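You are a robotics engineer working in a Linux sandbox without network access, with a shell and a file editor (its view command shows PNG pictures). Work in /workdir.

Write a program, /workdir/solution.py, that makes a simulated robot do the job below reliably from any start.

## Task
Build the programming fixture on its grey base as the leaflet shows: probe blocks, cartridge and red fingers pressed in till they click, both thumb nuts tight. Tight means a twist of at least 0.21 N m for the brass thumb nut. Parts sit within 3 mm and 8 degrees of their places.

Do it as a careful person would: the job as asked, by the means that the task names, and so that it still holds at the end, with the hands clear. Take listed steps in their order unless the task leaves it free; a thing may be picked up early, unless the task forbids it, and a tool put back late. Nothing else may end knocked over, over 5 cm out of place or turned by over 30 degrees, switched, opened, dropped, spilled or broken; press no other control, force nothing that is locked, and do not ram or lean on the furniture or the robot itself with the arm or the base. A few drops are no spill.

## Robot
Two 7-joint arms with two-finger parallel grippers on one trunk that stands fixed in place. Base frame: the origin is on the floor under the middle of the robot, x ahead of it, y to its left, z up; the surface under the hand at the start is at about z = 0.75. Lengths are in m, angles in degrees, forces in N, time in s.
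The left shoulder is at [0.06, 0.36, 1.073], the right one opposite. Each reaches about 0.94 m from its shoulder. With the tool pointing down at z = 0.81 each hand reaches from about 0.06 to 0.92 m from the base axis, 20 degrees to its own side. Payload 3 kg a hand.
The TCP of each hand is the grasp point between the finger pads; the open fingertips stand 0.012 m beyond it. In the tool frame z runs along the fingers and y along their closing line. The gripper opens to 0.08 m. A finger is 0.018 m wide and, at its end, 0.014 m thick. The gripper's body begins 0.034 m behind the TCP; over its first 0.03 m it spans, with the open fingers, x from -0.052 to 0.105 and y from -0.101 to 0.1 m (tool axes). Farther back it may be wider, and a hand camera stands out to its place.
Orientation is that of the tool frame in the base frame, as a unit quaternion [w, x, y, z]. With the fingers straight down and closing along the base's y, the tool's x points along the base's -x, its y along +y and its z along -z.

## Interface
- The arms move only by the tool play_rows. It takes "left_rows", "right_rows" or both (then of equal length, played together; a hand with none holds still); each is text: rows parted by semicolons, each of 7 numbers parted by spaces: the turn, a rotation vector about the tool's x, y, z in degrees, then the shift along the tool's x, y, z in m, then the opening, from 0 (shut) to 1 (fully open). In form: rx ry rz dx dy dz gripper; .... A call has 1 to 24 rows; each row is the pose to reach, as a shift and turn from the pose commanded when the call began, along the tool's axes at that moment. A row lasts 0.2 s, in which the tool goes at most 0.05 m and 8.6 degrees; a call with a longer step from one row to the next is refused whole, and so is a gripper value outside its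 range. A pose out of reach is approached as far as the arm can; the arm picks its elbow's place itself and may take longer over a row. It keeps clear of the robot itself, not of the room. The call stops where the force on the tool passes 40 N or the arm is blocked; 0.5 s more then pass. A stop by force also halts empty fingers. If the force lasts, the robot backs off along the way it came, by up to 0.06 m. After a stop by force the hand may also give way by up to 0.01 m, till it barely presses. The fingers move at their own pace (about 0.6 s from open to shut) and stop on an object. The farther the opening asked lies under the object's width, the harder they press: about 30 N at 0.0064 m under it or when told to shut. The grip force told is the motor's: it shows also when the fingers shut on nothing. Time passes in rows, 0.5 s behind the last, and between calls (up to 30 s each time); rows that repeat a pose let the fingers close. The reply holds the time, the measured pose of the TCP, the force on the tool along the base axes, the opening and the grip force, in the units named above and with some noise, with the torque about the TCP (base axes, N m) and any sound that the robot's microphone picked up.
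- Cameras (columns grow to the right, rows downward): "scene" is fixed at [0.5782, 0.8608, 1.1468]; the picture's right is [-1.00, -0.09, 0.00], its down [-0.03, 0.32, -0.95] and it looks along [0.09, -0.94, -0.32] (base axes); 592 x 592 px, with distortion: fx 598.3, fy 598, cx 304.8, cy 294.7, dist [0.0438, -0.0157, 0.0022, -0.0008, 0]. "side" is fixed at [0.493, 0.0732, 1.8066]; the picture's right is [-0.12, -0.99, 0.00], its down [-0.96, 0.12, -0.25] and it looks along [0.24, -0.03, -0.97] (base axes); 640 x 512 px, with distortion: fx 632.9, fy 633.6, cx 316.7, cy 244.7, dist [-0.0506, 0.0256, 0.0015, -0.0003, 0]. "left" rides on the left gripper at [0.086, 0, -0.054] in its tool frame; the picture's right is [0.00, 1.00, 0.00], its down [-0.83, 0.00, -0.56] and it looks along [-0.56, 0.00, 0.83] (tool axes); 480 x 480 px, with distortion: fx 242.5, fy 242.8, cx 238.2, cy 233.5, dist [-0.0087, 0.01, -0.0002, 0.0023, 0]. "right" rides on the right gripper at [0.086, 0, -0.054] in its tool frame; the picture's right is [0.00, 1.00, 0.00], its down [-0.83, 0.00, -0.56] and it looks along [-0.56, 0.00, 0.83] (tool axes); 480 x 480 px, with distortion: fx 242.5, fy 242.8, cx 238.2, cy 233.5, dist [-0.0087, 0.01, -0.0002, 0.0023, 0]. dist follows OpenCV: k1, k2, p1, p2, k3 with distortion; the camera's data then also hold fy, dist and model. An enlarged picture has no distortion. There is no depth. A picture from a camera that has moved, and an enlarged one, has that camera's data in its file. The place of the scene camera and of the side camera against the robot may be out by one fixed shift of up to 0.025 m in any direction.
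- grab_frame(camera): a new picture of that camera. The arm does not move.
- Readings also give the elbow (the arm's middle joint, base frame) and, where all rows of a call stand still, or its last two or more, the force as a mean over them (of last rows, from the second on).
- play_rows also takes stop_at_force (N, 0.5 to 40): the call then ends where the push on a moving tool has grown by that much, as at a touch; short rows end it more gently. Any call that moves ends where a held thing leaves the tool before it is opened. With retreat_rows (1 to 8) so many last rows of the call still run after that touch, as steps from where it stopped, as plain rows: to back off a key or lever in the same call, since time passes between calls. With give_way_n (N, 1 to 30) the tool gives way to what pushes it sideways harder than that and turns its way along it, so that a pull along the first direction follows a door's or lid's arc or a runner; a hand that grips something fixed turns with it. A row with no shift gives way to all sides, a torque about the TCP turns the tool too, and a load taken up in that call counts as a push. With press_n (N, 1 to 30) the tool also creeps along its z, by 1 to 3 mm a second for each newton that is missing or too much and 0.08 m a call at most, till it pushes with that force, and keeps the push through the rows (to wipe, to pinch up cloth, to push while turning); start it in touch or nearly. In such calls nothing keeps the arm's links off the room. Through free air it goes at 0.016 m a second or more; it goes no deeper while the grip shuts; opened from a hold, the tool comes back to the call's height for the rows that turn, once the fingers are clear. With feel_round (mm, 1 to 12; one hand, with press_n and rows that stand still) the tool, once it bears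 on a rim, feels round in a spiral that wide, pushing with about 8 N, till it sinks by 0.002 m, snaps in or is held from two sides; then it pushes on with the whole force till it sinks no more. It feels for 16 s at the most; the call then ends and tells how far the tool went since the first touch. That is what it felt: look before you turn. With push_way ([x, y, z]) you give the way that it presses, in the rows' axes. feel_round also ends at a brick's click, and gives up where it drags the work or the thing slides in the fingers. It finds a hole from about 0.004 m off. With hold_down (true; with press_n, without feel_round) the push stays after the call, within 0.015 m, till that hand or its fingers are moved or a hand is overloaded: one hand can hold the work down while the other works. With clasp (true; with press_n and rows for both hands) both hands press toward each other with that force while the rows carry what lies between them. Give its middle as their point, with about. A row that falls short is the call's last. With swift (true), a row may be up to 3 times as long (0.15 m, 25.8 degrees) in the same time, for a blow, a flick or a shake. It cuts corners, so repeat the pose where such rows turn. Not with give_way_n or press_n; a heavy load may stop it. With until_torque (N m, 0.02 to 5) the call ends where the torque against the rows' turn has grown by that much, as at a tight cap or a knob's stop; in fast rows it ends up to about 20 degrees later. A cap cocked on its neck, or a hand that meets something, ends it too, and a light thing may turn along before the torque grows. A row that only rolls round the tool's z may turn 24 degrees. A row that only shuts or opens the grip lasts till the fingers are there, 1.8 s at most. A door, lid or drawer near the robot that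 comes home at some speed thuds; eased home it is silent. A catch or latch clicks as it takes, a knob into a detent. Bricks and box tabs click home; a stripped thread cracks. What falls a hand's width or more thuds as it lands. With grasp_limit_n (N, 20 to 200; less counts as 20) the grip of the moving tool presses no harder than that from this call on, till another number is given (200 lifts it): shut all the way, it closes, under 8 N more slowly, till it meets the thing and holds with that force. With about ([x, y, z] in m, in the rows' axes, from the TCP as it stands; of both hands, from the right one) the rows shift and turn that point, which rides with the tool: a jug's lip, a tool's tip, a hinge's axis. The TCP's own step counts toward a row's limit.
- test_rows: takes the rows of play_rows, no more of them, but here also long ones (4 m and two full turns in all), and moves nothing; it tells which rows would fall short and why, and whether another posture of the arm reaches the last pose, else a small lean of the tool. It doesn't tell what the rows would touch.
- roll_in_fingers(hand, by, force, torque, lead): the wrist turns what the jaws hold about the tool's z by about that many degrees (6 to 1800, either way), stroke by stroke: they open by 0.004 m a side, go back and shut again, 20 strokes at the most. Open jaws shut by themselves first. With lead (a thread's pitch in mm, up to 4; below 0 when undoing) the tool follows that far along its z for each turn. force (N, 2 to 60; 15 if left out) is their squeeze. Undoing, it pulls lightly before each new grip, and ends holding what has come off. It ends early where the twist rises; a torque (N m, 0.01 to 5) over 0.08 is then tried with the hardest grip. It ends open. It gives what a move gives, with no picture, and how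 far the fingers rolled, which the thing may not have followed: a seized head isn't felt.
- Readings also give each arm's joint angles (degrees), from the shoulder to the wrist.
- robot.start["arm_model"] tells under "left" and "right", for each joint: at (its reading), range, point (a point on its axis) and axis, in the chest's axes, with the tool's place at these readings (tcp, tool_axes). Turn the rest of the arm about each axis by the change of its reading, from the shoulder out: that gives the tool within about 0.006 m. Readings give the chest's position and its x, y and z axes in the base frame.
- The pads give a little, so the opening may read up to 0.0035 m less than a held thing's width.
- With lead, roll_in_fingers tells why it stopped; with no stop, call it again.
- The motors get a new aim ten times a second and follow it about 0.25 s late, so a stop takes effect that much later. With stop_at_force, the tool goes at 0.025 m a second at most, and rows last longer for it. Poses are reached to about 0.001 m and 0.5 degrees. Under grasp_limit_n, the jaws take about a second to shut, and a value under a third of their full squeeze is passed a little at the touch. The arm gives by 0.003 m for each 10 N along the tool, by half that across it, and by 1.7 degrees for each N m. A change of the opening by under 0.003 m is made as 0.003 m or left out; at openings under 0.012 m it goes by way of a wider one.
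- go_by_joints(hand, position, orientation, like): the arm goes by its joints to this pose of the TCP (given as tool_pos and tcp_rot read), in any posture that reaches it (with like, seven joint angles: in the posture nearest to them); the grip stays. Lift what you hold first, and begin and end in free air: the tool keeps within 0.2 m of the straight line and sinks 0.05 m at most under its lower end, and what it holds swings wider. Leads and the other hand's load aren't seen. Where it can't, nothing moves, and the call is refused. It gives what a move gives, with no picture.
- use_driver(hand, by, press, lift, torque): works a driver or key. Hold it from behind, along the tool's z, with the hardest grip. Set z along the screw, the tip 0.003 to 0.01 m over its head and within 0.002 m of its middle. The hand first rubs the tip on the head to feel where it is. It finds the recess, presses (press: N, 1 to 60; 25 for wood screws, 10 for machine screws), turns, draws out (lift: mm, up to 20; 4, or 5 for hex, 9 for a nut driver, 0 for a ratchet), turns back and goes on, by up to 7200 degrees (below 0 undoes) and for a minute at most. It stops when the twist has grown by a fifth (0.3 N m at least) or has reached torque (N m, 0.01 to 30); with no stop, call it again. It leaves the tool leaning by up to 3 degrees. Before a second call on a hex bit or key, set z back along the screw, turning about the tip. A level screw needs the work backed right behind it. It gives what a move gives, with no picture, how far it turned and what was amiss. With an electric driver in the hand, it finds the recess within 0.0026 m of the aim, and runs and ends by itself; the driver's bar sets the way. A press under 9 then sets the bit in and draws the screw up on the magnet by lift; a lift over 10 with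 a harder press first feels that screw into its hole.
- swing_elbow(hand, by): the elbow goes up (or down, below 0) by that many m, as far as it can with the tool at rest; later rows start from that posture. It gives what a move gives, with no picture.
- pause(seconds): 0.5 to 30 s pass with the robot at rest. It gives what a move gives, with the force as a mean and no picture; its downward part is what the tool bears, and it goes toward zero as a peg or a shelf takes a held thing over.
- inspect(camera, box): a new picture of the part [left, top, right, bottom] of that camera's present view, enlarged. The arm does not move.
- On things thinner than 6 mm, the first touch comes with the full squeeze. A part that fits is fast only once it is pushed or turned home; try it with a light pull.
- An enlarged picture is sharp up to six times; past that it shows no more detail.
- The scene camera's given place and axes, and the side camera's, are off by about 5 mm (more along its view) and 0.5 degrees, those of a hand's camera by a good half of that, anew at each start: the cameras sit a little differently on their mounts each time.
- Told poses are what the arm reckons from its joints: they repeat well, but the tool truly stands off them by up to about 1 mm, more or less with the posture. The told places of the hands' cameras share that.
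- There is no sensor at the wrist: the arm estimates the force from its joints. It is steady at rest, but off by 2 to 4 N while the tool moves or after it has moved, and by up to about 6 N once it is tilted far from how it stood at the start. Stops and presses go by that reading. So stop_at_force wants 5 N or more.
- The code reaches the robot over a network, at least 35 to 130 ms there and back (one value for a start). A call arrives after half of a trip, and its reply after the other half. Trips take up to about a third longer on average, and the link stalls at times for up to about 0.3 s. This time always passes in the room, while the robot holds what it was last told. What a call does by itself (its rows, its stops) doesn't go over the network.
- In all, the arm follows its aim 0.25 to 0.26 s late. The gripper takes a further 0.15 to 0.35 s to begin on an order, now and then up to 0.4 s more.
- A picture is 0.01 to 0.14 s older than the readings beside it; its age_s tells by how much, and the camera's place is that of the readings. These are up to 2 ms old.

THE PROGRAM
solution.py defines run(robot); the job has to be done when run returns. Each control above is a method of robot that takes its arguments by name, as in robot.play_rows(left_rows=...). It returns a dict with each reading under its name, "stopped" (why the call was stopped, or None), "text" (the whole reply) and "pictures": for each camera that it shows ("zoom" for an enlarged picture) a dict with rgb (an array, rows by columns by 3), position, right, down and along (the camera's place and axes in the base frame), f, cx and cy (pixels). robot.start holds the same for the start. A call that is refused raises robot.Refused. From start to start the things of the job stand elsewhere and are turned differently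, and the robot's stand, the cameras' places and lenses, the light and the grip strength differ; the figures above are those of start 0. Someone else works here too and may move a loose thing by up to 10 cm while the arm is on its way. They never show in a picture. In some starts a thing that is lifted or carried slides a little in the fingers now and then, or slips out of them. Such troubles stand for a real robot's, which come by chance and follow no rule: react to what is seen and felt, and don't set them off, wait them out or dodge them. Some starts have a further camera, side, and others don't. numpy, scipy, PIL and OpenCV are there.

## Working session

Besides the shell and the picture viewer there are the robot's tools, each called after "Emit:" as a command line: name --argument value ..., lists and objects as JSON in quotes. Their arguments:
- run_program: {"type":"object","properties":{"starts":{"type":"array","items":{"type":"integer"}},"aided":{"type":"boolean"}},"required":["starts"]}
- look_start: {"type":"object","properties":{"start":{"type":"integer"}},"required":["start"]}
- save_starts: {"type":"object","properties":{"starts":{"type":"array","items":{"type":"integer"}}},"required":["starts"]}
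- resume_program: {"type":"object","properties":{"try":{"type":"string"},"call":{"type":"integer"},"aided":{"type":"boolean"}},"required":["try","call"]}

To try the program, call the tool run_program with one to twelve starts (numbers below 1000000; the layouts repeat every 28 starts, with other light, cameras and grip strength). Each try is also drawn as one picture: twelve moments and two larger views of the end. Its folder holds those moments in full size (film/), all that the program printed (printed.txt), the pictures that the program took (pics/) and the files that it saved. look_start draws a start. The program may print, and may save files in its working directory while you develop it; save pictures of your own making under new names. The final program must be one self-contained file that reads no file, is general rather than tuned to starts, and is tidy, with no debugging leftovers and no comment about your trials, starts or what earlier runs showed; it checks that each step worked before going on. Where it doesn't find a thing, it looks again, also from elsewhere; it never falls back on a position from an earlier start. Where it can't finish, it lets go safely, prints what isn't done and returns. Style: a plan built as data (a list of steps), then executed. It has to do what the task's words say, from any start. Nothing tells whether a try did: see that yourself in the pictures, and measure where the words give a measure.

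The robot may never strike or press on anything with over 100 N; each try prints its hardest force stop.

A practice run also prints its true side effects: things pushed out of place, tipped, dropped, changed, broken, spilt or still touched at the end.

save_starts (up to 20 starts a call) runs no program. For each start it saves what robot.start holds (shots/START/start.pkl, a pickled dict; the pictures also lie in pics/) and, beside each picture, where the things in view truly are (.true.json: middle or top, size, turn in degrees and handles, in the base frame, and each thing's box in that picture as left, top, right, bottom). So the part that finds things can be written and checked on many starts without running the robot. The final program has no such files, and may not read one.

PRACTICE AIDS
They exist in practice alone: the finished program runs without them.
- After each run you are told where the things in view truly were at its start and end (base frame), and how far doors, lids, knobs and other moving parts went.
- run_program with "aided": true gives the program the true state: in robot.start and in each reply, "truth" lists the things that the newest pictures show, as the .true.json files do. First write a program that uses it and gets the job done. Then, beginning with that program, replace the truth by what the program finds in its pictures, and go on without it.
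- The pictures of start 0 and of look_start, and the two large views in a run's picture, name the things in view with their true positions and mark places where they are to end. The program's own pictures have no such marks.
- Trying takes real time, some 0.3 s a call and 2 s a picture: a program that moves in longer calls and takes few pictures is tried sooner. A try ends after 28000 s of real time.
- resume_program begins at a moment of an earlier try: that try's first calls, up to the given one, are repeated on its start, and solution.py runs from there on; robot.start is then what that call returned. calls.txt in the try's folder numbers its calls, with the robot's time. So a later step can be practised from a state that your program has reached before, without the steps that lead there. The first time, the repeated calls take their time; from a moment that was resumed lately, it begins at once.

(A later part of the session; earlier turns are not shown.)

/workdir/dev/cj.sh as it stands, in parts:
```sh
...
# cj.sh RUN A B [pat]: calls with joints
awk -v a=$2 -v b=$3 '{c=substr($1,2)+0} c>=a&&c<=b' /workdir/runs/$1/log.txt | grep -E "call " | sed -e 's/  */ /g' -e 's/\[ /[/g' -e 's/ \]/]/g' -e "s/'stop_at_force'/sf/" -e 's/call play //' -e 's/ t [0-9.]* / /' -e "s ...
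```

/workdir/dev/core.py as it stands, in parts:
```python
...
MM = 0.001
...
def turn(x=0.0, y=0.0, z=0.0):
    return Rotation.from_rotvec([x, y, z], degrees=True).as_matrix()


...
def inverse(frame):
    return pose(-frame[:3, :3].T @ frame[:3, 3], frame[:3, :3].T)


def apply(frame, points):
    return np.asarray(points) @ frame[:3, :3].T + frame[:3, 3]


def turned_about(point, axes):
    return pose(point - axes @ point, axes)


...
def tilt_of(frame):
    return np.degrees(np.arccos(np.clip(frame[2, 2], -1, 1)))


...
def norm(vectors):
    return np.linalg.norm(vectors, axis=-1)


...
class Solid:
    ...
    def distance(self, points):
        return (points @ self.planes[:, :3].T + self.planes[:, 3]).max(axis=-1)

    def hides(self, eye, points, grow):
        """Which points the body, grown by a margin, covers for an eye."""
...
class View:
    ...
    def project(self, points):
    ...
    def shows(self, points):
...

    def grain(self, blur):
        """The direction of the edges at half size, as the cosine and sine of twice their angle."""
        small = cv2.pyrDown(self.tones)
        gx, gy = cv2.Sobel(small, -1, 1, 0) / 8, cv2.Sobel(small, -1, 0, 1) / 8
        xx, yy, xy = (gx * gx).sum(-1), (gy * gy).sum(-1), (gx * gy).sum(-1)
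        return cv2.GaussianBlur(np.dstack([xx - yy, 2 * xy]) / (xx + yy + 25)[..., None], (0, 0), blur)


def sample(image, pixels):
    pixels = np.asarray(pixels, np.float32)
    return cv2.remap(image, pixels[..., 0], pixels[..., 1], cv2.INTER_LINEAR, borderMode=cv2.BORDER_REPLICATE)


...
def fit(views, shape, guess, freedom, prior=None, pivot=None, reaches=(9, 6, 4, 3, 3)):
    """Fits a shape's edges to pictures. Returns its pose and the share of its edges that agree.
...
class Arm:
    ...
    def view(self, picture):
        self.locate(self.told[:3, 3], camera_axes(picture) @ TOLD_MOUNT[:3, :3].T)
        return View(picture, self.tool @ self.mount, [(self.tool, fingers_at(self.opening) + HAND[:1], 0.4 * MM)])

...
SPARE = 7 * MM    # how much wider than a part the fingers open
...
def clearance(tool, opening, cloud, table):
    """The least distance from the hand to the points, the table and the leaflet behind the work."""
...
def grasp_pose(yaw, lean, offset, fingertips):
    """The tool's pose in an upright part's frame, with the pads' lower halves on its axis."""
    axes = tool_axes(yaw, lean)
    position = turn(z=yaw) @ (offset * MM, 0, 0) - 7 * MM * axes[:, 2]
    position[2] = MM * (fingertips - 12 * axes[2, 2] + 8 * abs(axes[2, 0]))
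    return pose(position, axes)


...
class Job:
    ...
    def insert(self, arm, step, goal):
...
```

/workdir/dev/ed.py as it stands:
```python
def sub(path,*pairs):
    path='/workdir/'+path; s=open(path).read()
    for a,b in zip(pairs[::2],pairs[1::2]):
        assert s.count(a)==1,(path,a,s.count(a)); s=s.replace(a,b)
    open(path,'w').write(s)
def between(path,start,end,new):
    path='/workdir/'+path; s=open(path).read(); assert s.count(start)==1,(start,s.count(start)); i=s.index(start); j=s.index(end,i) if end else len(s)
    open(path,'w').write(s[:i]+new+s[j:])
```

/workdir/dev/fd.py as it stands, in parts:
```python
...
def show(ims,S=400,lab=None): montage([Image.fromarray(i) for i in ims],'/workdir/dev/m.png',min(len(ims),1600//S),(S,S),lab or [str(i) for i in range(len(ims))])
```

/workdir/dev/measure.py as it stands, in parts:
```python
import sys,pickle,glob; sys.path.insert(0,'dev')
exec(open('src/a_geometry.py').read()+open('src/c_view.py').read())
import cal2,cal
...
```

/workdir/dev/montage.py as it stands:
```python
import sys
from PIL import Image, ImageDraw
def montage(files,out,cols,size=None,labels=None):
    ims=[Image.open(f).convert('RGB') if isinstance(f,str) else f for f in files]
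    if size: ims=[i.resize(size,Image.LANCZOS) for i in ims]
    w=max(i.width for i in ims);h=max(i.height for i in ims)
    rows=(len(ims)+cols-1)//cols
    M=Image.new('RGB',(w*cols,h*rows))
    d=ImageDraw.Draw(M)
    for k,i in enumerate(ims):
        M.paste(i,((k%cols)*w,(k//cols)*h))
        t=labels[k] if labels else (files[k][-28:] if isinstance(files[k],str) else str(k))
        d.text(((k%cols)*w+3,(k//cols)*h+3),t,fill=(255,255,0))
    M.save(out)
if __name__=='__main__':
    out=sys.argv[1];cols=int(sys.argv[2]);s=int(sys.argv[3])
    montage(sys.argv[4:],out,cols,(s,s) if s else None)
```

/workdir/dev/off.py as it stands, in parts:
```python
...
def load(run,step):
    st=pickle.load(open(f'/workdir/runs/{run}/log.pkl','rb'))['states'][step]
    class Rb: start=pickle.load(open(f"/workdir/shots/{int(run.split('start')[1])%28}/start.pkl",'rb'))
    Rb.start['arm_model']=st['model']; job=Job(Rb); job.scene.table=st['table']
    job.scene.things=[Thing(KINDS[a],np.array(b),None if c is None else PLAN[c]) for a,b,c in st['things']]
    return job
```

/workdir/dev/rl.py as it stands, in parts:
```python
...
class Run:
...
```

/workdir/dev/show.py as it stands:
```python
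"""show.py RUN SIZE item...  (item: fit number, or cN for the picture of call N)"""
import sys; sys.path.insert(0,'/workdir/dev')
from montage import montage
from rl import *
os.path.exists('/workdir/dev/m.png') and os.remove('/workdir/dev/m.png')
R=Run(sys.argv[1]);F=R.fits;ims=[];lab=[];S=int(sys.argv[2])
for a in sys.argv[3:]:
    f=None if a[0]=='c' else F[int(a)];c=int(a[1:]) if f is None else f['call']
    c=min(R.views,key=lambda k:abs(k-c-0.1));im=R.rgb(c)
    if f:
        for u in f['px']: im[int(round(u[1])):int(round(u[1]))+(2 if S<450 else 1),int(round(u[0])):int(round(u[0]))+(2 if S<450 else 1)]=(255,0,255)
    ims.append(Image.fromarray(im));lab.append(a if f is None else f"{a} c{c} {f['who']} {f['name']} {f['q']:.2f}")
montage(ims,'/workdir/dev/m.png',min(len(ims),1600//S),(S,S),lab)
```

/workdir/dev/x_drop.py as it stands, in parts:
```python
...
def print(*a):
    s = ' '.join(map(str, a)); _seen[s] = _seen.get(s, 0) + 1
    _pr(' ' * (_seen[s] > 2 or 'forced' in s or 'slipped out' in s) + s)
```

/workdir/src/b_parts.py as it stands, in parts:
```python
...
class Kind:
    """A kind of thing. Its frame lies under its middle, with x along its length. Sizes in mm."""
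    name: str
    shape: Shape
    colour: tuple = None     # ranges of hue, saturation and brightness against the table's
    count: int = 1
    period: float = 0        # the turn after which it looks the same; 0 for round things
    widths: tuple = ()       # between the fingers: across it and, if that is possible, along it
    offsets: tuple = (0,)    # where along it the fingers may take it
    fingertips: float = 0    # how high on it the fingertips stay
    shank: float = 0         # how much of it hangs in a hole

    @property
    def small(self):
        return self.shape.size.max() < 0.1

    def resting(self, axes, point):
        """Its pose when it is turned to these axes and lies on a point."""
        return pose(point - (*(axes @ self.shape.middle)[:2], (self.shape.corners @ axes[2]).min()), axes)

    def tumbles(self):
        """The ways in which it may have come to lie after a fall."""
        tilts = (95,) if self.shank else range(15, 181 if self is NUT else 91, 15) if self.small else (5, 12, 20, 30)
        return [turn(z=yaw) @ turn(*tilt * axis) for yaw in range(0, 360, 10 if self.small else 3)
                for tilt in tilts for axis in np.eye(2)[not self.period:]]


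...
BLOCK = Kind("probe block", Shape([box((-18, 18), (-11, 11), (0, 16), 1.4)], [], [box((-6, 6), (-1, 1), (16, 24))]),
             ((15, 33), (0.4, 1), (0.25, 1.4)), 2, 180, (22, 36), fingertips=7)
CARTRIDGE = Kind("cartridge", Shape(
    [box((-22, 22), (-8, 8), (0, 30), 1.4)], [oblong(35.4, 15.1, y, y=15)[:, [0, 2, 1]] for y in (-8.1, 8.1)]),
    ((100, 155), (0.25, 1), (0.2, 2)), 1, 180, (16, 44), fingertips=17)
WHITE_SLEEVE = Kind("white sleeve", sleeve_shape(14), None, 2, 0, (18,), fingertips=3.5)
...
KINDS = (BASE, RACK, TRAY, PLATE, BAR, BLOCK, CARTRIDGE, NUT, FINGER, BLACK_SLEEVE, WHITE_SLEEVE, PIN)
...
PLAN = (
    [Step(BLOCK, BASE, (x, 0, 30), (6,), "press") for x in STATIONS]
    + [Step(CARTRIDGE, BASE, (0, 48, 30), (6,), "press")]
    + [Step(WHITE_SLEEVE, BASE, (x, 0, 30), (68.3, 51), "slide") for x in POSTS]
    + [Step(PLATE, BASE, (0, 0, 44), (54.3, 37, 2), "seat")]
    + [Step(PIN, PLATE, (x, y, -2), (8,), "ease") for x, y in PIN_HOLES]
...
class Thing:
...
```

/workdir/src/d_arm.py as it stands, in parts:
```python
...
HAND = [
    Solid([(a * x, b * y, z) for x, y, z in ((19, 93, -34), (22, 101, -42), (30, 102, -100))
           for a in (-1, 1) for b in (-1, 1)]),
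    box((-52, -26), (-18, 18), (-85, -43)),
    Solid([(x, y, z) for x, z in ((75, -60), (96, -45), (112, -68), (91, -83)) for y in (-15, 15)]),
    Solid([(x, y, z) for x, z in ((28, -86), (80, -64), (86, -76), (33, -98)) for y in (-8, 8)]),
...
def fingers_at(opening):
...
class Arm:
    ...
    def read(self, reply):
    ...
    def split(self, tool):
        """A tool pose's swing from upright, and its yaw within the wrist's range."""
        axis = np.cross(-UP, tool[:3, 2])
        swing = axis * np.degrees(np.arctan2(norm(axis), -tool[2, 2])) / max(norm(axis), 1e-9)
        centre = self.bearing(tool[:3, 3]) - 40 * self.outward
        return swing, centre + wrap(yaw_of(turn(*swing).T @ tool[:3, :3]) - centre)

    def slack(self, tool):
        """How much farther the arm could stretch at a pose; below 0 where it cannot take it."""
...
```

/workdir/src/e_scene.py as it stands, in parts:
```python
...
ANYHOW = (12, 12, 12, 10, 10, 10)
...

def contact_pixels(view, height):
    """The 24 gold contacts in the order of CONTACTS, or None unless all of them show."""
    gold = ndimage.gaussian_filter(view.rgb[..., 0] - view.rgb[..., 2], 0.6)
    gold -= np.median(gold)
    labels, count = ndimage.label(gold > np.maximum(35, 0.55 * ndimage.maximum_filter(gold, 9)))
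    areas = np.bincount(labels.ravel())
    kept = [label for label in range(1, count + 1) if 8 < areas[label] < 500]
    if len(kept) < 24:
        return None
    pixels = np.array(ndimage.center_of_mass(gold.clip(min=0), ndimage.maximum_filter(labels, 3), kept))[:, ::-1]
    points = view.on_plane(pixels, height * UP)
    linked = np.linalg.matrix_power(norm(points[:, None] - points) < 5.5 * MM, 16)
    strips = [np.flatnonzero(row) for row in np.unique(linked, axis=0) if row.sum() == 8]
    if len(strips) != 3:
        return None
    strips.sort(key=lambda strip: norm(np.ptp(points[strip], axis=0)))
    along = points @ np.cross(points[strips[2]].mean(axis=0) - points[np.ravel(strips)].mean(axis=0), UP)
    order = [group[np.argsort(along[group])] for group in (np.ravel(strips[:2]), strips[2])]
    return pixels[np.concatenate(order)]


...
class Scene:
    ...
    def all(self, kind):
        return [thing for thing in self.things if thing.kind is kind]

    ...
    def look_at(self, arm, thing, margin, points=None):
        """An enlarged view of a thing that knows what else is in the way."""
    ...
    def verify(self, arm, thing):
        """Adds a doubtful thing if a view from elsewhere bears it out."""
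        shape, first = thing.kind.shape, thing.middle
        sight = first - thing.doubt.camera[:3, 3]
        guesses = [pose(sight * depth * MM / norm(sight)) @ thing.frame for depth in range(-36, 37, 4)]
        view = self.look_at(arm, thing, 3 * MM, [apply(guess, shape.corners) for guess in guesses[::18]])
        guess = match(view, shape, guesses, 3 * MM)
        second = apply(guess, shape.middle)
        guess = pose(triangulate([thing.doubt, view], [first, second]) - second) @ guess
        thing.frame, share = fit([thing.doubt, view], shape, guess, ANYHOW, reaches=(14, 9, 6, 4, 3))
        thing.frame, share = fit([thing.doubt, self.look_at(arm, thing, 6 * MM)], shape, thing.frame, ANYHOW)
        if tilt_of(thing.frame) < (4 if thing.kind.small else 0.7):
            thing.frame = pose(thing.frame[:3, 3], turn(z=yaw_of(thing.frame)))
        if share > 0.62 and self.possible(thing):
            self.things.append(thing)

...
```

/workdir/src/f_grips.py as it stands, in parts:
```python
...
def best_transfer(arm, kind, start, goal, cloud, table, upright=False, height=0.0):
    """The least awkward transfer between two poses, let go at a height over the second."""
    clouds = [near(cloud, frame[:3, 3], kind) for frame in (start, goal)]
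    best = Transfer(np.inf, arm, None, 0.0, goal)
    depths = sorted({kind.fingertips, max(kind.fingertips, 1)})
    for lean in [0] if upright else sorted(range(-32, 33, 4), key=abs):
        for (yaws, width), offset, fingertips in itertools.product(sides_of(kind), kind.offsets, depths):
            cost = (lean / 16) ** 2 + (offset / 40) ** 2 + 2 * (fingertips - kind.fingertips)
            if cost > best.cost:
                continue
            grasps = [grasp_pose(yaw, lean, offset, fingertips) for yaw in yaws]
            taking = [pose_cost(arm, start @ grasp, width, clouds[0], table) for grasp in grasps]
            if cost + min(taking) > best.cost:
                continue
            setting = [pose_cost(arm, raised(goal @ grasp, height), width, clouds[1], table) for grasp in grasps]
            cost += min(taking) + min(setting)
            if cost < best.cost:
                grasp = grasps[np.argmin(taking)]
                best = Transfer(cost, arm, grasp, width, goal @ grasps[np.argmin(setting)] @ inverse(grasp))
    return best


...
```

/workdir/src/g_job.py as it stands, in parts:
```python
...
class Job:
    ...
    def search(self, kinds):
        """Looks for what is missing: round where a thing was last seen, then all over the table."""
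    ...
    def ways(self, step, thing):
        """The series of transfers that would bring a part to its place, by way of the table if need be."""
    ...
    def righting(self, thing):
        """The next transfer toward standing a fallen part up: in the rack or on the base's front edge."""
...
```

View /workdir/dev/m.png

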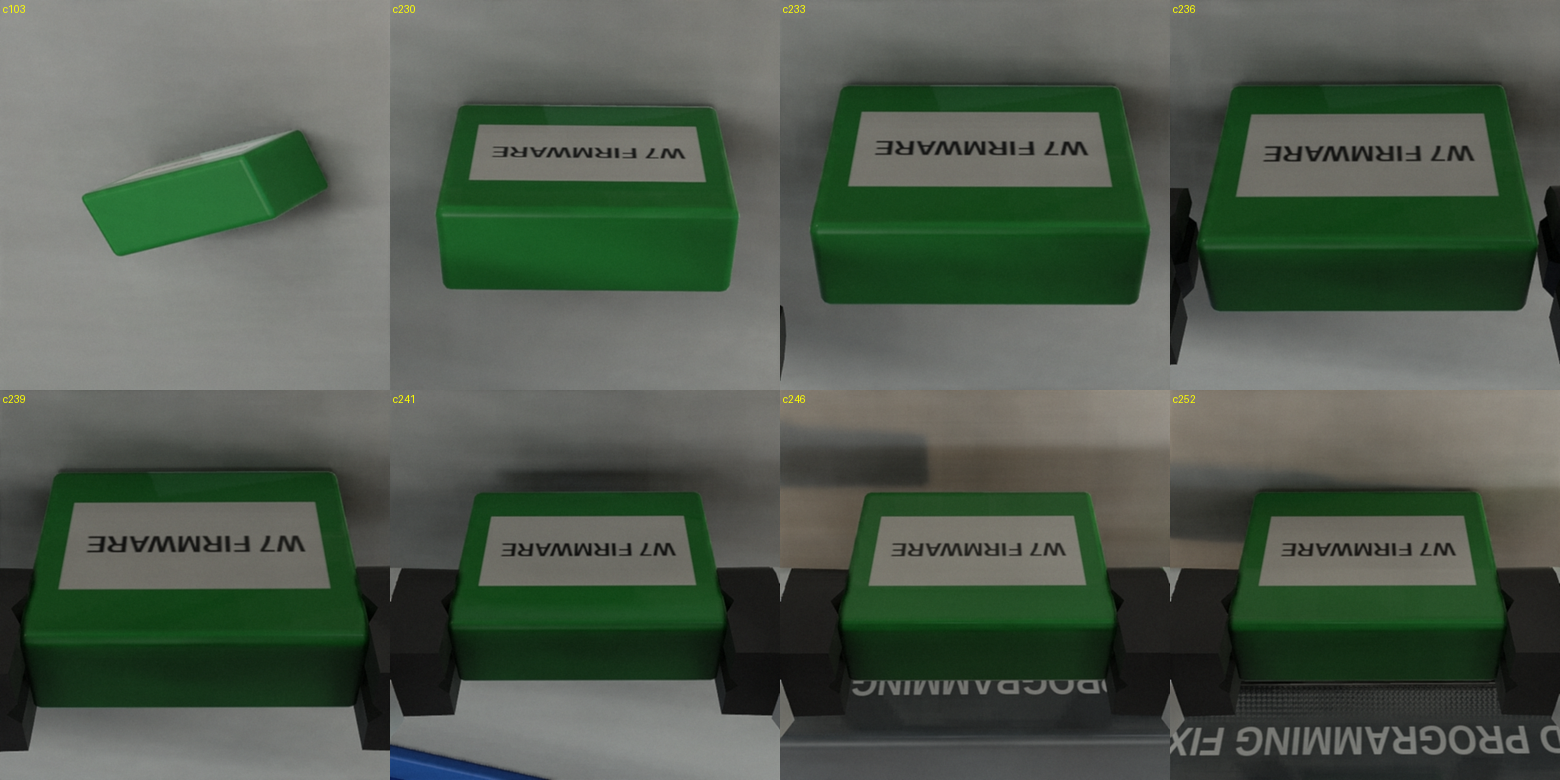

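```bash
cd /workdir; python3 - <<'E'
import sys; sys.path.insert(0,'dev')
from ed import *
sub('src/c_view.py','''    def grain(self, blur):''','''    def detail(self, shape, frame, line):
        """How much more than on a plain surface the picture changes along a line on a shape."""
        points, eye = np.linspace(*line, 40) * MM, apply(inverse(frame), self.camera[:3, 3])
        seen = self.shows(apply(frame, points)) & ~shape.solids[0].hides(eye, points, 0)
        tones = sample(self.tones, self.project(apply(frame, points))[None])[0]
        return (norm(np.diff(tones, axis=0)).clip(max=25) - 2.5)[seen[1:] & seen[:-1]].sum()

    def grain(self, blur):''')
sub('src/b_parts.py','''    shank: float = 0         # how much of it hangs in a hole
''','''    shank: float = 0         # how much of it hangs in a hole
    marks: tuple = ()        # lines that cross fine detail (probes, print) only if it is the right way up
''','''(22, 36), fingertips=7)''','''(22, 36), fingertips=7, marks=[((-7, 0, 21), (7, 0, 21))])''',
'''(16, 44), fingertips=17)''','''(16, 44), fingertips=17,
    marks=[((8.3 * side, -8.1 * side, 12), (8.3 * side, -8.1 * side, 18)) for side in (-1, 1)])''')
E
python3 dev/build.py >/dev/null; cat > dev/t_up.py <<'E'
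import sys; sys.path.insert(0,'/workdir/dev')
from rl import *
from core import *
np.set_printoptions(precision=0,suppress=True,linewidth=170)
res={}
for r in sorted(glob.glob('/workdir/runs/040_*'))+['/workdir/runs/043_start%d'%s for s in (38,41,46)]:
    R=Run(os.path.basename(r)); seen=set()
    for f in R.fits:
        for k in (BLOCK,CARTRIDGE):
            if f['name']==k.name and f['who'] in('identify','measure','verify') and f['q']>0.8 and f['call'] not in seen and tilt_of(f['T'])<10:
                seen.add(f['call']); v=R.view(f['call']); T=f['T']
                s=[sum(v.detail(k.shape,X,l) for l in k.marks) for X in (T,T@turned_about(k.shape.middle,turn(x=180)))]
                res.setdefault((k.name,f['who']),[]).append(s)
for k,v in res.items():
    v=np.array(v); print(k,len(v),'wrong',(v[:,0]<=v[:,1]).sum(),'right pct',np.percentile(v[:,0],[0,10,50]),'flipped pct',np.percentile(v[:,1],[50,90,100]))
E
python3 dev/t_up.py
```

```text
('probe block', 'identify') 27 wrong 0 right pct [219. 262. 421.] flipped pct [0. 0. 0.]
('cartridge', 'identify') 14 wrong 4 right pct [-84. -79.  13.] flipped pct [-82. -14.   0.]
('probe block', 'measure') 111 wrong 0 right pct [ 48. 150. 265.] flipped pct [0. 0. 0.]
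('probe block', 'verify') 3 wrong 0 right pct [482. 509. 613.] flipped pct [0. 0. 0.]
('cartridge', 'measure') 89 wrong 0 right pct [139. 174. 201.] flipped pct [-83. -75. -63.]
('cartridge', 'verify') 6 wrong 0 right pct [24. 26. 45.] flipped pct [-86. -83. -83.]
```

```bash
cd /workdir; python3 - <<'E'
import sys; sys.path.insert(0,'dev')
from ed import *
sub('src/e_scene.py','''        thing.frame, share = fit([thing.doubt, self.look_at(arm, thing, 6 * MM)], shape, thing.frame, ANYHOW)
''','''        views = [thing.doubt, self.look_at(arm, thing, 9 * MM)]
        frame, share = fit(views, shape, thing.frame, ANYHOW)
        thing.frame = right_way_up(thing.kind, frame, views) if thing.kind.marks else frame
''','''def contact_pixels(''','''def right_way_up(kind, frame, views):
    """Of a pose and its upturned twin, the one in which the thing's marks show."""
    return max((frame, frame @ turned_about(kind.shape.middle, turn(x=180))), key=lambda twin: 40 * twin[2, 2] + sum(
        view.detail(kind.shape, twin, line) for view in views for line in kind.marks))


def contact_pixels(''')
E
python3 dev/build.py >/dev/null; cat dev/off.py; python3 - <<'E'
import sys; sys.path.insert(0,'/workdir/dev')
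from rl import *
from core import *
np.set_printoptions(precision=2,suppress=True,linewidth=170)
R=Run('043_start47')
for i in (64,66,80,82,101,105,107):
    f=R.fits[i]; v=R.view(f['call']); T=f['T']; k=BLOCK
    print(i,[round(sum(v.detail(k.shape,X,l) for l in k.marks)) for X in (T,T@turned_about(k.shape.middle,turn(x=180)))], T[:3,2])
E
grep -E "fit#" runs/043_start47/log.txt | awk '{c=substr($1,2)+0} c>=146&&c<=154' | cut -c1-170
```

```text
"""offline Job from a saved state: job=load(run, step)"""
import sys,pickle; sys.path.insert(0,'/workdir/dev')
import core; from core import *
np.set_printoptions(precision=2,suppress=True,linewidth=170)
def load(run,step):
    st=pickle.load(open(f'/workdir/runs/{run}/log.pkl','rb'))['states'][step]
    class Rb: start=pickle.load(open(f"/workdir/shots/{int(run.split('start')[1])%28}/start.pkl",'rb'))
    Rb.start['arm_model']=st['model']; job=Job(Rb); job.scene.table=st['table']
    job.scene.things=[Thing(KINDS[a],np.array(b),None if c is None else PLAN[c]) for a,b,c in st['things']]
    return job
64 [-66, 0] [0.98 0.19 0.  ]
66 [-53, 566] [0.98 0.19 0.  ]
80 [0, 491] [ 0.94  0.35 -0.02]
82 [-46, 615] [ 0.94  0.35 -0.  ]
101 [-49, -48] [0.89 0.31 0.32]
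105 [332, 0] [0.3  0.   0.95]
107 [630, 0] [ 0.28 -0.01  0.96]
[150]    fit#30 identify probe block 1 q=0.35 [766.46  71.25 788.58] yaw -91.53 tilt 0.0 d [0.02 0.11 0.  ] [ 0.    0.   -1.53] true-err [ 0.46 -0.75 -2.42] tilt 21
[150]    fit#31 identify probe block 1 q=1.00 [764.55  72.3  793.28] yaw 86.49 tilt 20.7 d [-1.1   0.52  2.49] [-0.21  5.68 -3.39] true-err [-0.04  0.24  2.03] tilt 21
[153]    fit#32 verify probe block 2 q=0.82 [765.73  71.54 790.56] yaw 86.44 tilt 15.4 d [ 0.21 -0.06 -0.99] [-0.39 -5.3  -0.02] true-err [ 0.79 -0.49 -0.59] tilt 21
[154]    fit#33 verify probe block 2 q=0.81 [765.82  71.47 790.34] yaw 86.56 tilt 14.5 d [ 0.09 -0.07 -0.22] [ 0.12 -0.88  0.07] true-err [ 0.82 -0.57 -0.79] tilt 21
```

```bash
cd /workdir; cat >> dev/off.py <<'E'
def at(run,call):
    """offline Job with the things as they were at a view"""
    L=pickle.load(open(f'/workdir/runs/{run}/log.pkl','rb')); job=load(run,min(L['states'])); V=L['views']
    v=V[min(V,key=lambda k:abs(k-call-0.1))]; K={k.name:k for k in KINDS}
    job.scene.things=[Thing(K[n],f) for n,f in v['things']]; job.fits=L['fits']; job.truth=v['truth']
    return job
def why(job,arm,tool,width,without):
    cloud=job.scene.cloud(without); local=apply(inverse(tool),cloud); F=fingers_at(width+SPARE)
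    tip=min(apply(tool,s.corners)[:,2].min() for s in F); m=cloud[:,2]>tip-0.8e-3
    d=np.min([s.distance(local[m])+2e-3 for s in F],axis=0); h=np.min([s.distance(local) for s in HAND],axis=0)
    return f"slack {arm.slack(tool)*1e3:.0f} clear {clearance(tool,width+SPARE,cloud,job.scene.table)*1e3:.1f} finger {d.min()*1e3:.1f}@{(cloud[m][d.argmin()]*1e3).round()} hand {h.min()*1e3:.1f}@{(cloud[h.argmin()]*1e3).round()}"
E
python3 - <<'E'
import sys; sys.path.insert(0,'/workdir/dev')
from off import *
job=at('043_start47',160)
for t in job.scene.all(BLOCK): print(t.middle*1e3,tilt_of(t.frame))
t=[t for t in job.scene.all(BLOCK) if tilt_of(t.frame)>5][0]
for w in job.ways(PLAN[0],t): print([(x.arm.side,round(x.cost,1)) for x in w])
arm=job.arms['left']
for yaw,wd in((0,.022),(180,.022),(90,.036),(270,.036)):
  for lean in (-30,-16,0,16,30):
    print(yaw,lean,why(job,arm,t.frame@grasp_pose(yaw,lean,0,7),wd,t))
print(job.righting(t).cost)
E
```

```text
[ 724.78 -141.93  758.58] 8.487643751932445e-05
[765.82  71.47 790.34] 14.493680479399261
[('right', inf)]
[('left', inf)]
[('right', inf), ('right', np.float64(52.0))]
[('right', inf), ('left', np.float64(3.0))]
[('left', inf), ('right', np.float64(52.0))]
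[('left', inf), ('left', np.float64(3.0))]
0 -30 slack 19 clear -8.4 finger 1.1@[785.  74. 786.] hand -8.4@[771. 119. 848.]
0 -16 slack -1000 clear -9.1 finger 1.4@[785.  74. 786.] hand -9.1@[774. 123. 846.]
0 0 slack -1000 clear -3.0 finger 0.7@[785.  65. 786.] hand -3.0@[771. 119. 848.]
0 16 slack -1000 clear -12.3 finger 0.9@[785.  65. 786.] hand -12.3@[772. -38. 837.]
0 30 slack -1000 clear -11.8 finger 1.4@[785.  65. 786.] hand -11.8@[767. -43. 810.]
180 -30 slack -50 clear 1.4 finger 1.4@[785.  65. 786.] hand 17.7@[771. -39. 848.]
180 -16 slack -31 clear 0.9 finger 0.9@[785.  65. 786.] hand 25.3@[830.  31. 786.]
180 0 slack -11 clear 0.7 finger 0.7@[785.  65. 786.] hand 23.8@[771. 125. 848.]
180 16 slack 6 clear 1.4 finger 1.4@[785.  74. 786.] hand 7.4@[771. 119. 848.]
180 30 slack 19 clear -8.4 finger 1.1@[785.  74. 786.] hand -8.4@[771. 119. 848.]
90 -30 slack 88 clear -9.3 finger 0.1@[769. 118. 834.] hand -9.3@[769. 123. 849.]
90 -16 slack 46 clear -12.0 finger 0.1@[769. 118. 834.] hand -12.0@[769. 123. 849.]
90 0 slack -11 clear -12.5 finger 0.1@[769. 118. 828.] hand -12.5@[774. 121. 848.]
90 16 slack -73 clear -20.6 finger 4.2@[774. 121. 828.] hand 0.9@[774. 121. 843.]
90 30 slack -126 clear -37.7 finger 8.6@[772. 118. 819.] hand 10.1@[774. 121. 837.]
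270 -30 slack -126 clear -5.8 finger 8.6@[772. 118. 819.] hand 10.1@[774. 121. 837.]
270 -16 slack -73 clear 0.9 finger 4.2@[774. 121. 828.] hand 0.9@[774. 121. 843.]
270 0 slack -11 clear -12.5 finger 0.1@[769. 118. 828.] hand -12.5@[774. 121. 848.]
270 16 slack 46 clear -12.0 finger 0.1@[769. 118. 834.] hand -12.0@[769. 123. 849.]
270 30 slack 88 clear -9.3 finger 0.1@[769. 118. 834.] hand -9.3@[769. 123. 849.]
inf
```

```bash
cd /workdir; python3 - <<'E'
import sys; sys.path.insert(0,'dev')
from ed import *
sub('src/f_grips.py','''    depths = sorted({kind.fingertips, max(kind.fingertips, 1)})
''','''    depths = (kind.fingertips, max(kind.fingertips + 3, 1))
''','''+ 2 * (fingertips - kind.fingertips)''','''+ 12 * (fingertips > kind.fingertips)''')
E
python3 - <<'E'
import glob,re,os
tot=0;n=0
for r in sorted(glob.glob('/workdir/runs/0*')):
    if not os.path.exists(r+'/log.txt'): continue
    L=open(r+'/log.txt').read().split('\n')
    steps=sum('=== step' in l for l in L)
    if steps<10: continue
    tot+=1; out=[]
    for i,l in enumerate(L):
        if 'slipped out' in l and not any('DROP' in x for x in L[max(0,i-14):i]):
            c=[x for x in L[max(0,i-40):i] if 'call ' in x and 'STOP' in x]
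            m=re.search(r'^\[(\d+)\].* t ([\d.]+) (\[[^\]]*\])',c[-1]) if c else None
            out.append((l.split('the ')[1].split(' slipped')[0], m and (m[1], re.sub(r'\.\d*','',m[3]))))
    if out: n+=1; print(r[-12:],out[:5])
print(n,tot)
E
```

```text
s/012_start0 [('thumb nut', ('729', '[770 122 887 ]'))]
s/017_start4 [('cartridge', ('260', '[598  59 842 ]')), ('nest plate', ('399', '[655 365 865]'))]
/019_start12 [('white sleeve', ('331', '[815 272 877]'))]
/019_start16 [('locating pin', ('532', '[ 839 -145  810]'))]
/019_start18 [('cartridge', ('201', '[613  10 825]'))]
/040_start28 [('probe block', ('140', '[678 -49 871]')), ('locating pin', ('502', '[793 -47 884]'))]
/040_start34 [('locating pin', ('1024', '[ 806  -125  882]'))]
/043_start38 [('locating pin', ('1584', '[ 626 -169  808]'))]
/043_start40 [('probe block', ('244', '[ 746 -289  865]'))]
/043_start42 [('probe block', ('203', '[770   7 878]')), ('probe block', ('401', '[738 -18 878]')), ('thumb nut', ('6257', '[ 607 -156  889]'))]
/043_start44 [('thumb nut', ('3573', '[774 -76 854]')), ('thumb nut', ('3745', '[769 -71  854]')), ('red finger', None), ('red finger', None)]
/043_start47 [('probe block', ('145', '[770  75  876]'))]
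12 40
```

```bash
cd /workdir; python3 dev/tl.py 043_start42 120 520 block | cut -c1-260 | head -20; grep -E "heard" runs/043_start42/log.txt | awk '{c=substr($1,2)+0} c<=700' | sed -E 's/^(\[[0-9]+\]).*(heard[^]]*).*/\1 \2/' | tr '\n' ' '
```

```text
 R124 [732 -190 758] right tilt 0 False goal [640 40 750] 0 cost 0 lean 0 yaw 25 -> -0  
=== step 0 probe block  <missing []> 140:h(733,-190,770)t0 145:h(639,41,776)t1 151:h(640,40,762)t2 
 R154 [640 40 758] left tilt 0 True goal [770 72 780] 0 cost 3 lean 0 yaw -90 -> -90  170:h(640,40,770)t0 175:h(770,71,809)t0 179:h(770,72,793)t0 
 R185 [717 -271 758] right tilt 0 True goal [770 8 780] 0 cost 3 lean 12 yaw 61 -> 90  
=== step 1 probe block  201:h(717,-272,770)t0 204:<probe block slipped out of fingers> <right arm stopped: stopped in row 9 (right ha> 207:*(777,8,791)t90 
 R212 [773 8 791] left tilt 90 False goal [592 -182 761] 90 cost 45 lean 18 yaw -30 -> -10  229:h(777,9,799)t90 234:h(603,-179,774)t90 246:h(604,-180,764)t79 370:h(754,-14,856)t82 <probe block has turned too far in fingers> 374:<probe block does not go down in
 R383 [745 -15 793] right tilt 66 False goal [592 -182 761] 90 cost 35 lean -5 yaw 18 -> 6  400:h(750,-14,802)t69 402:<probe block slipped out of fingers> <right arm stopped: stopped in row 4 (right ha> 405:*(587,-5,761)t90 
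 R414 [583 -4 761] right tilt 91 False goal [715 -39 780] 0 cost 5 lean 48 yaw -12 -> 20  428:h(587,-6,768)t90 433:h(714,-40,805)t1 445:h(715,-40,792)t1 
 R448 [715 -39 788] right tilt 0 True goal [770 8 780] 0 cost 6 lean 16 yaw -70 -> 90  464:h(715,-40,799)t0 470:h(770,8,810)t0 482:h(770,8,793)t0 
 R488 [596 -285 765] right tilt 0 False goal [640 40 750] 0 cost 0 lean 0 yaw -2 -> -0  
=== step 2 cartridge  
 R519 [640 40 765] left tilt 0 True goal [818 40 780] 0 cost 1 lean 12 yaw -0 -> -0  
[180] heard: snap' [483] heard: snap' [552] heard: snap' [576] heard: thud' 
```

```bash
cd /workdir; python3 dev/tl.py 043_start38 380 1250 pin | cut -c1-230 | head -40
```

```text
 R405 [801 -241 781] right tilt 0 True goal [790 62 791] 0 cost 4 lean 20 yaw 10 -> 20  
=== step 6 locating pin  423:h(801,-241,798)t0 427:<DROP pin [788. 63. 874.]> 428:<pin slipped out of fingers> <right arm stopped: forced> 431:*(818,81,785)t90 
 R466 [799 -201 781] right tilt 0 True goal [790 62 791] 0 cost 4 lean 20 yaw 10 -> 20  481:h(799,-201,797)t0 486:h(790,63,859)t1 489:h(791,63,822)t1 501:h(790,63,807)t1 512:h(790,63,802)t0 
 R520 [805 -321 781] right tilt 0 True goal [790 -1 791] 0 cost 3 lean 20 yaw -0 -> -40  
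=== step 7 locating pin  537:h(805,-322,798)t1 542:h(791,-3,859)t1 545:h(791,-2,822)t1 554:h(791,-2,808)t1 561:h(791,-2,802)t1 590:*(788,64,817)t13 h(791,-3,861)t6 597:h(806,-322,803)t2 609:h(805,-321,785)t3 
 R612 [805 -321 781] right tilt 0 True goal [790 -2 791] 0 cost 3 lean 24 yaw -0 -> -40  <nest plate is not in its place> 615:*(805,-321,782)t0 629:h(805,-321,798)t0 634:h(790,-2,860)t2 641:h(805,-320,802)t1 650:h(805,-321,786)t2 
 R653 [805 -321 781] right tilt 0 True goal [790 -2 791] 0 cost 3 lean 24 yaw -0 -> -40  <nest plate is not in its place> 656:*(804,-321,782)t0 670:h(805,-321,798)t0 675:h(790,-2,859)t1 682:h(805,-322,803)t1 690:h(805,-321,786)t2 
 R693 [805 -321 781] right tilt 0 True goal [790 -2 791] 0 cost 3 lean 24 yaw -0 -> -40  <nest plate is not in its place> 696:*(805,-321,782)t0 708:h(805,-321,798)t0 713:h(790,-3,860)t2 720:h(805,-321,802)t1 732:h(805,-321,786)t2 
 R735 [805 -321 781] right tilt 0 True goal [790 -2 791] 0 cost 3 lean 24 yaw -0 -> -40  <nest plate is not in its place> 738:*(852,-310,755)t90 <pin is no longer where it was> 
 R802 [803 -281 781] right tilt 0 True goal [790 -2 791] 0 cost 3 lean 24 yaw 10 -> -40  816:h(803,-281,797)t0 821:h(790,-3,859)t2 828:h(804,-282,804)t1 838:h(803,-281,785)t1 
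 R841 [803 -281 781] right tilt 0 True goal [790 -2 791] 0 cost 3 lean 24 yaw 10 -> -40  <nest plate is not in its place> 844:*(803,-281,782)t0 857:h(802,-280,798)t0 862:h(790,-2,860)t1 869:h(803,-282,803)t1 880:h(803,-281,785)t2 
 R883 [803 -281 781] right tilt 0 True goal [790 -2 791] 0 cost 3 lean 24 yaw 10 -> -40  <nest plate is not in its place> 886:*(803,-281,782)t0 900:h(802,-282,798)t0 905:h(791,-2,859)t2 912:h(804,-282,802)t1 919:h(803,-281,789)t2 
 R933 [803 -281 781] right tilt 0 True goal [790 -2 791] 0 cost 3 lean 24 yaw 10 -> -40  <nest plate is not in its place> 936:*(803,-281,782)t0 947:h(803,-280,798)t0 952:h(791,-3,860)t1 959:h(803,-280,802)t1 971:h(804,-281,789)t2 
 R1009 [803 -281 781] right tilt 0 True goal [750 79 791] 0 cost 1 lean 16 yaw 10 -> 0  
=== step 8 locating pin  <nest plate is not in its place> 1012:*(803,-281,782)t0 1027:h(803,-281,798)t0 1032:h(751,81,860)t1 1039:h(804,-282,803)t1 1045:h(803,-281,786)t1 
 R1048 [803 -281 781] right tilt 0 True goal [750 79 791] 0 cost 1 lean 16 yaw 10 -> 0  <nest plate is not in its place> 1051:*(803,-281,782)t0 1062:h(803,-281,798)t0 1067:h(751,80,860)t1 1074:h(804,-281,802)t1 1086:h(803,-280,786
 R1089 [803 -281 781] right tilt 0 True goal [750 79 791] 0 cost 1 lean 16 yaw 10 -> 0  <nest plate is not in its place> 1092:*(803,-281,782)t0 1103:h(803,-281,799)t1 1108:h(750,81,859)t1 1115:h(803,-281,803)t1 1127:h(804,-281,789
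 R1146 [803 -281 781] right tilt 0 True goal [750 79 791] 0 cost 1 lean 16 yaw 10 -> 0  <nest plate is not in its place> 1149:*(815,-276,785)t90 <pin is no longer where it was> 
 R1188 [851 -310 754] right tilt 90 False goal [560 -143 754] 90 cost 38 lean 6 yaw -7 -> 50  1203:h(851,-312,770)t89 1208:h(572,-141,766)t89 1218:h(572,-142,754)t89 
```

```bash
cd /workdir; awk '{c=substr($1,2)+0} c>=554&&c<=592' runs/043_start38/log.txt | grep -v "fit#.*lies_level" | sed -e 's/  */ /g' -e "s/'stop_at_force'/sf/" -e 's/ j4.* j7 [-0-9.]*//' | cut -c1-170; python3 dev/show.py 043_start38 520 c555 c562 c590
```

```text
[554] fit#233 check_load locating pin 1 q=0.95 [790.63 -1.76 808.69] yaw -129.76 tilt 0.1 d [-0. 0. -0.] [0. 0. 0.] true-err [-0.37 0.24 0.69] tilt 1
[554] fit#234 check_load locating pin 1 q=0.96 [790.53 -1.68 808.71] yaw -129.76 tilt 0.4 d [ 0.11 -0.01 -0.06] [-0.03 0.26 0.01] true-err [-0.47 0.32 0.71] tilt 1
[554] height 6.7 of 5.8 nudge [0. 0. 0.] off [0.02 0.23]
[555] tilt 0.84
[555] along sight [-0.09 0.07 0.05] off [0.17 0.21 6.77]
[556] call play r 1 {sf: 12} t 609.8 [788.6 -1.1 817.7] F [-1.5, 1.2, -1.3] o 0.0074 36.1
[557] call play r 1 {sf: 12} t 610.6 [789.1 -1.1 817.2] F [-2.4, 2.7, -0.2] o 0.0074 35.8
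[558] call play r 1 {sf: 12} t 611.4 [789.4 -1.2 816.4] F [-2.6, 1.8, 0.6] o 0.0071 35.9
[559] call play r 1 {sf: 12} t 612.2 [789.3 -1.2 815.9] F [-1.2, 0.5, -0.1] o 0.0071 36.4
[560] ends [0.01 0.02 0.78]
[561] tilt 4.71
[562] call play r 11 t 616.7 [789.2 -1.2 825.3] F [-1.1, 0.0, -2.0] o 0.0074 35.6
[563] call play r 4 t 618.0 [789.6 -2. 873. ] F [-1.7, 0.7, -0.9] o 0.0074 36.4
[565] fit#246 aim nest plate 1 q=1.00 [770.38 38.65 797.19] yaw -90.03 tilt 0.0 d [ 0.42 -0.44 0. ] [-0. -0. -0.38] true-err [ 0.38 -0.35 0.19] tilt 0
[566] call play r 3 t 620.5 [789.2 -1.5 835.4] F [-0.9, 0.7, -0.2] o 0.0074 35.6
[568] fit#247 check_load locating pin 1 q=0.26 [790.09 -2.23 821.97] yaw -129.25 tilt 0.3 d [-0. -0. 0.] [-0. 0. -0.] true-err [ 0.09 -0.23 0.97] tilt 1
[568] fit#248 check_load locating pin 1 q=1.00 [790.1 -2.3 821.19] yaw -129.25 tilt 0.6 d [ 0.21 -0.05 0.75] [ 0.29 -0.38 -0.1 ] true-err [ 0.1 -0.3 0.19] tilt 1
[569] call play r 1 {sf: 12} t 622.6 [788.9 -1.2 827.5] F [-0.9, 0.6, -0.7] o 0.0074 36.2
[570] call play r 1 {sf: 12} t 623.4 [788.8 -1.3 827.5] F [-0.7, 0.6, -0.6] o 0.0074 35.7
[571] call play r 1 {sf: 12} t 624.2 [789.8 -2. 826.1] F [-1.1, 1.2, -0.5] o 0.0074 35.9
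[572] call play r 1 {sf: 12} t 625.0 [789.7 -2. 826.3] F [-0.8, 1.0, -0.4] o 0.0074 35.3
[573] call play r 1 {sf: 12} t 625.8 [789. -1.4 826.5] F [-0.4, 0.4, -0.6] o 0.0074 35.6
[574] call play r 1 {sf: 12} t 626.5 [789. -1.3 826.5] F [-0.5, 0.6, -0.7] o 0.0074 36.0
[575] call play r 1 {sf: 12} t 627.3 [789. -1.4 826.5] F [-0.4, 0.5, -0.8] o 0.0074 35.6
[576] call play r 4 {sf: 7} t 628.7 [789.3 -1.4 822. ] F [-0.6, 0.4, 0.0] o 0.0074 35.9
[577] fit#249 check_load locating pin 1 q=0.97 [790.33 -2.11 807.97] yaw -129.72 tilt 0.1 d [-0. 0. -0.01] [-0. 0. -0.] true-err [-0.67 -0.11 -0.03] tilt 1
[577] fit#250 check_load locating pin 1 q=0.97 [790.31 -2.09 807.96] yaw -129.72 tilt 0.3 d [0.03 0. 0.02] [ 0.15 0.32 -0.05] true-err [-0.69 -0.09 -0.04] tilt 1
[577] height 6.0 of 5.8 nudge [0. 0. 0.] off [-0.09 0.28]
[578] tilt 0.97
[578] along sight [ 0.03 -0.02 -0.02] off [0.1 0.13 5.95]
[579] call play r 1 {sf: 12} t 630.4 [789.8 -1.4 819. ] F [-1.8, 1.4, 1.3] o 0.0074 36.2
[580] call play r 1 {sf: 12} t 631.1 [789.1 -1.3 818.3] F [-0.4, 2.6, 0.9] o 0.0074 36.1
[581] call play r 1 {sf: 12} t 631.9 [789.5 -1.2 816.5] F [-1.3, 3.0, 1.7] o 0.0074 36.1
[582] call play r 1 {sf: 12} t 632.7 [789.5 -1.2 816.5] F [-1.1, 3.0, 1.6] o 0.0074 36.3
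[583] call play r 1 {sf: 12} t 633.5 [788.7 -1.5 816.5] F [-0.2, 3.0, 1.1] o 0.0074 36.1
[584] call play r 1 {sf: 12} t 634.3 [789. -1.5 816.5] F [-1.2, 3.0, 1.0] o 0.0074 36.1
[585] ends [-0.19 0.05 0.45]
[586] tilt 6.15
[587] call play r 11 t 638.8 [788.5 -1.2 824.6] F [-0.4, 4.3, -2.7] o 0.0074 37.0
[588] call play r 4 t 640.1 [789.7 -2.4 875. ] F [-1.1, 1.7, -2.1] o 0.0074 35.7
[590] fit#262 aim nest plate 1 q=0.22 [774.45 38.84 797.19] yaw -90.90 tilt 0.0 d [0.91 0.57 0. ] [-0. -0. -0.91] true-err [ 4.45 -1.16 -13.81] tilt 13
[591] call play r 3 t 642.6 [789.9 -2.2 875.2] F [-1.0, 1.8, -1.9] o 0.0074 36.0
[592] fit#263 check_load locating pin 1 q=0.17 [790.96 -2.99 861.14] yaw -129.23 tilt 0.2 d [ 0. 0. -0.] [-0. -0. 0.] true-err [-0.04 0.01 0.14] tilt 6
[592] fit#264 check_load locating pin 1 q=0.85 [790.73 -2.25 860.79] yaw -129.23 tilt 3.8 d [0.72 0.43 0.12] [-0.28 3.84 0.1 ] true-err [-0.27 0.75 -0.21] tilt 6
[592] fit#265 check_load locating pin 1 q=0.81 [790.76 -2.24 860.79] yaw -129.24 tilt 3.9 d [-0.09 0.12 0.17] [-0.17 0.95 0.07] true-err [-0.24 0.76 -0.21] tilt 6
```

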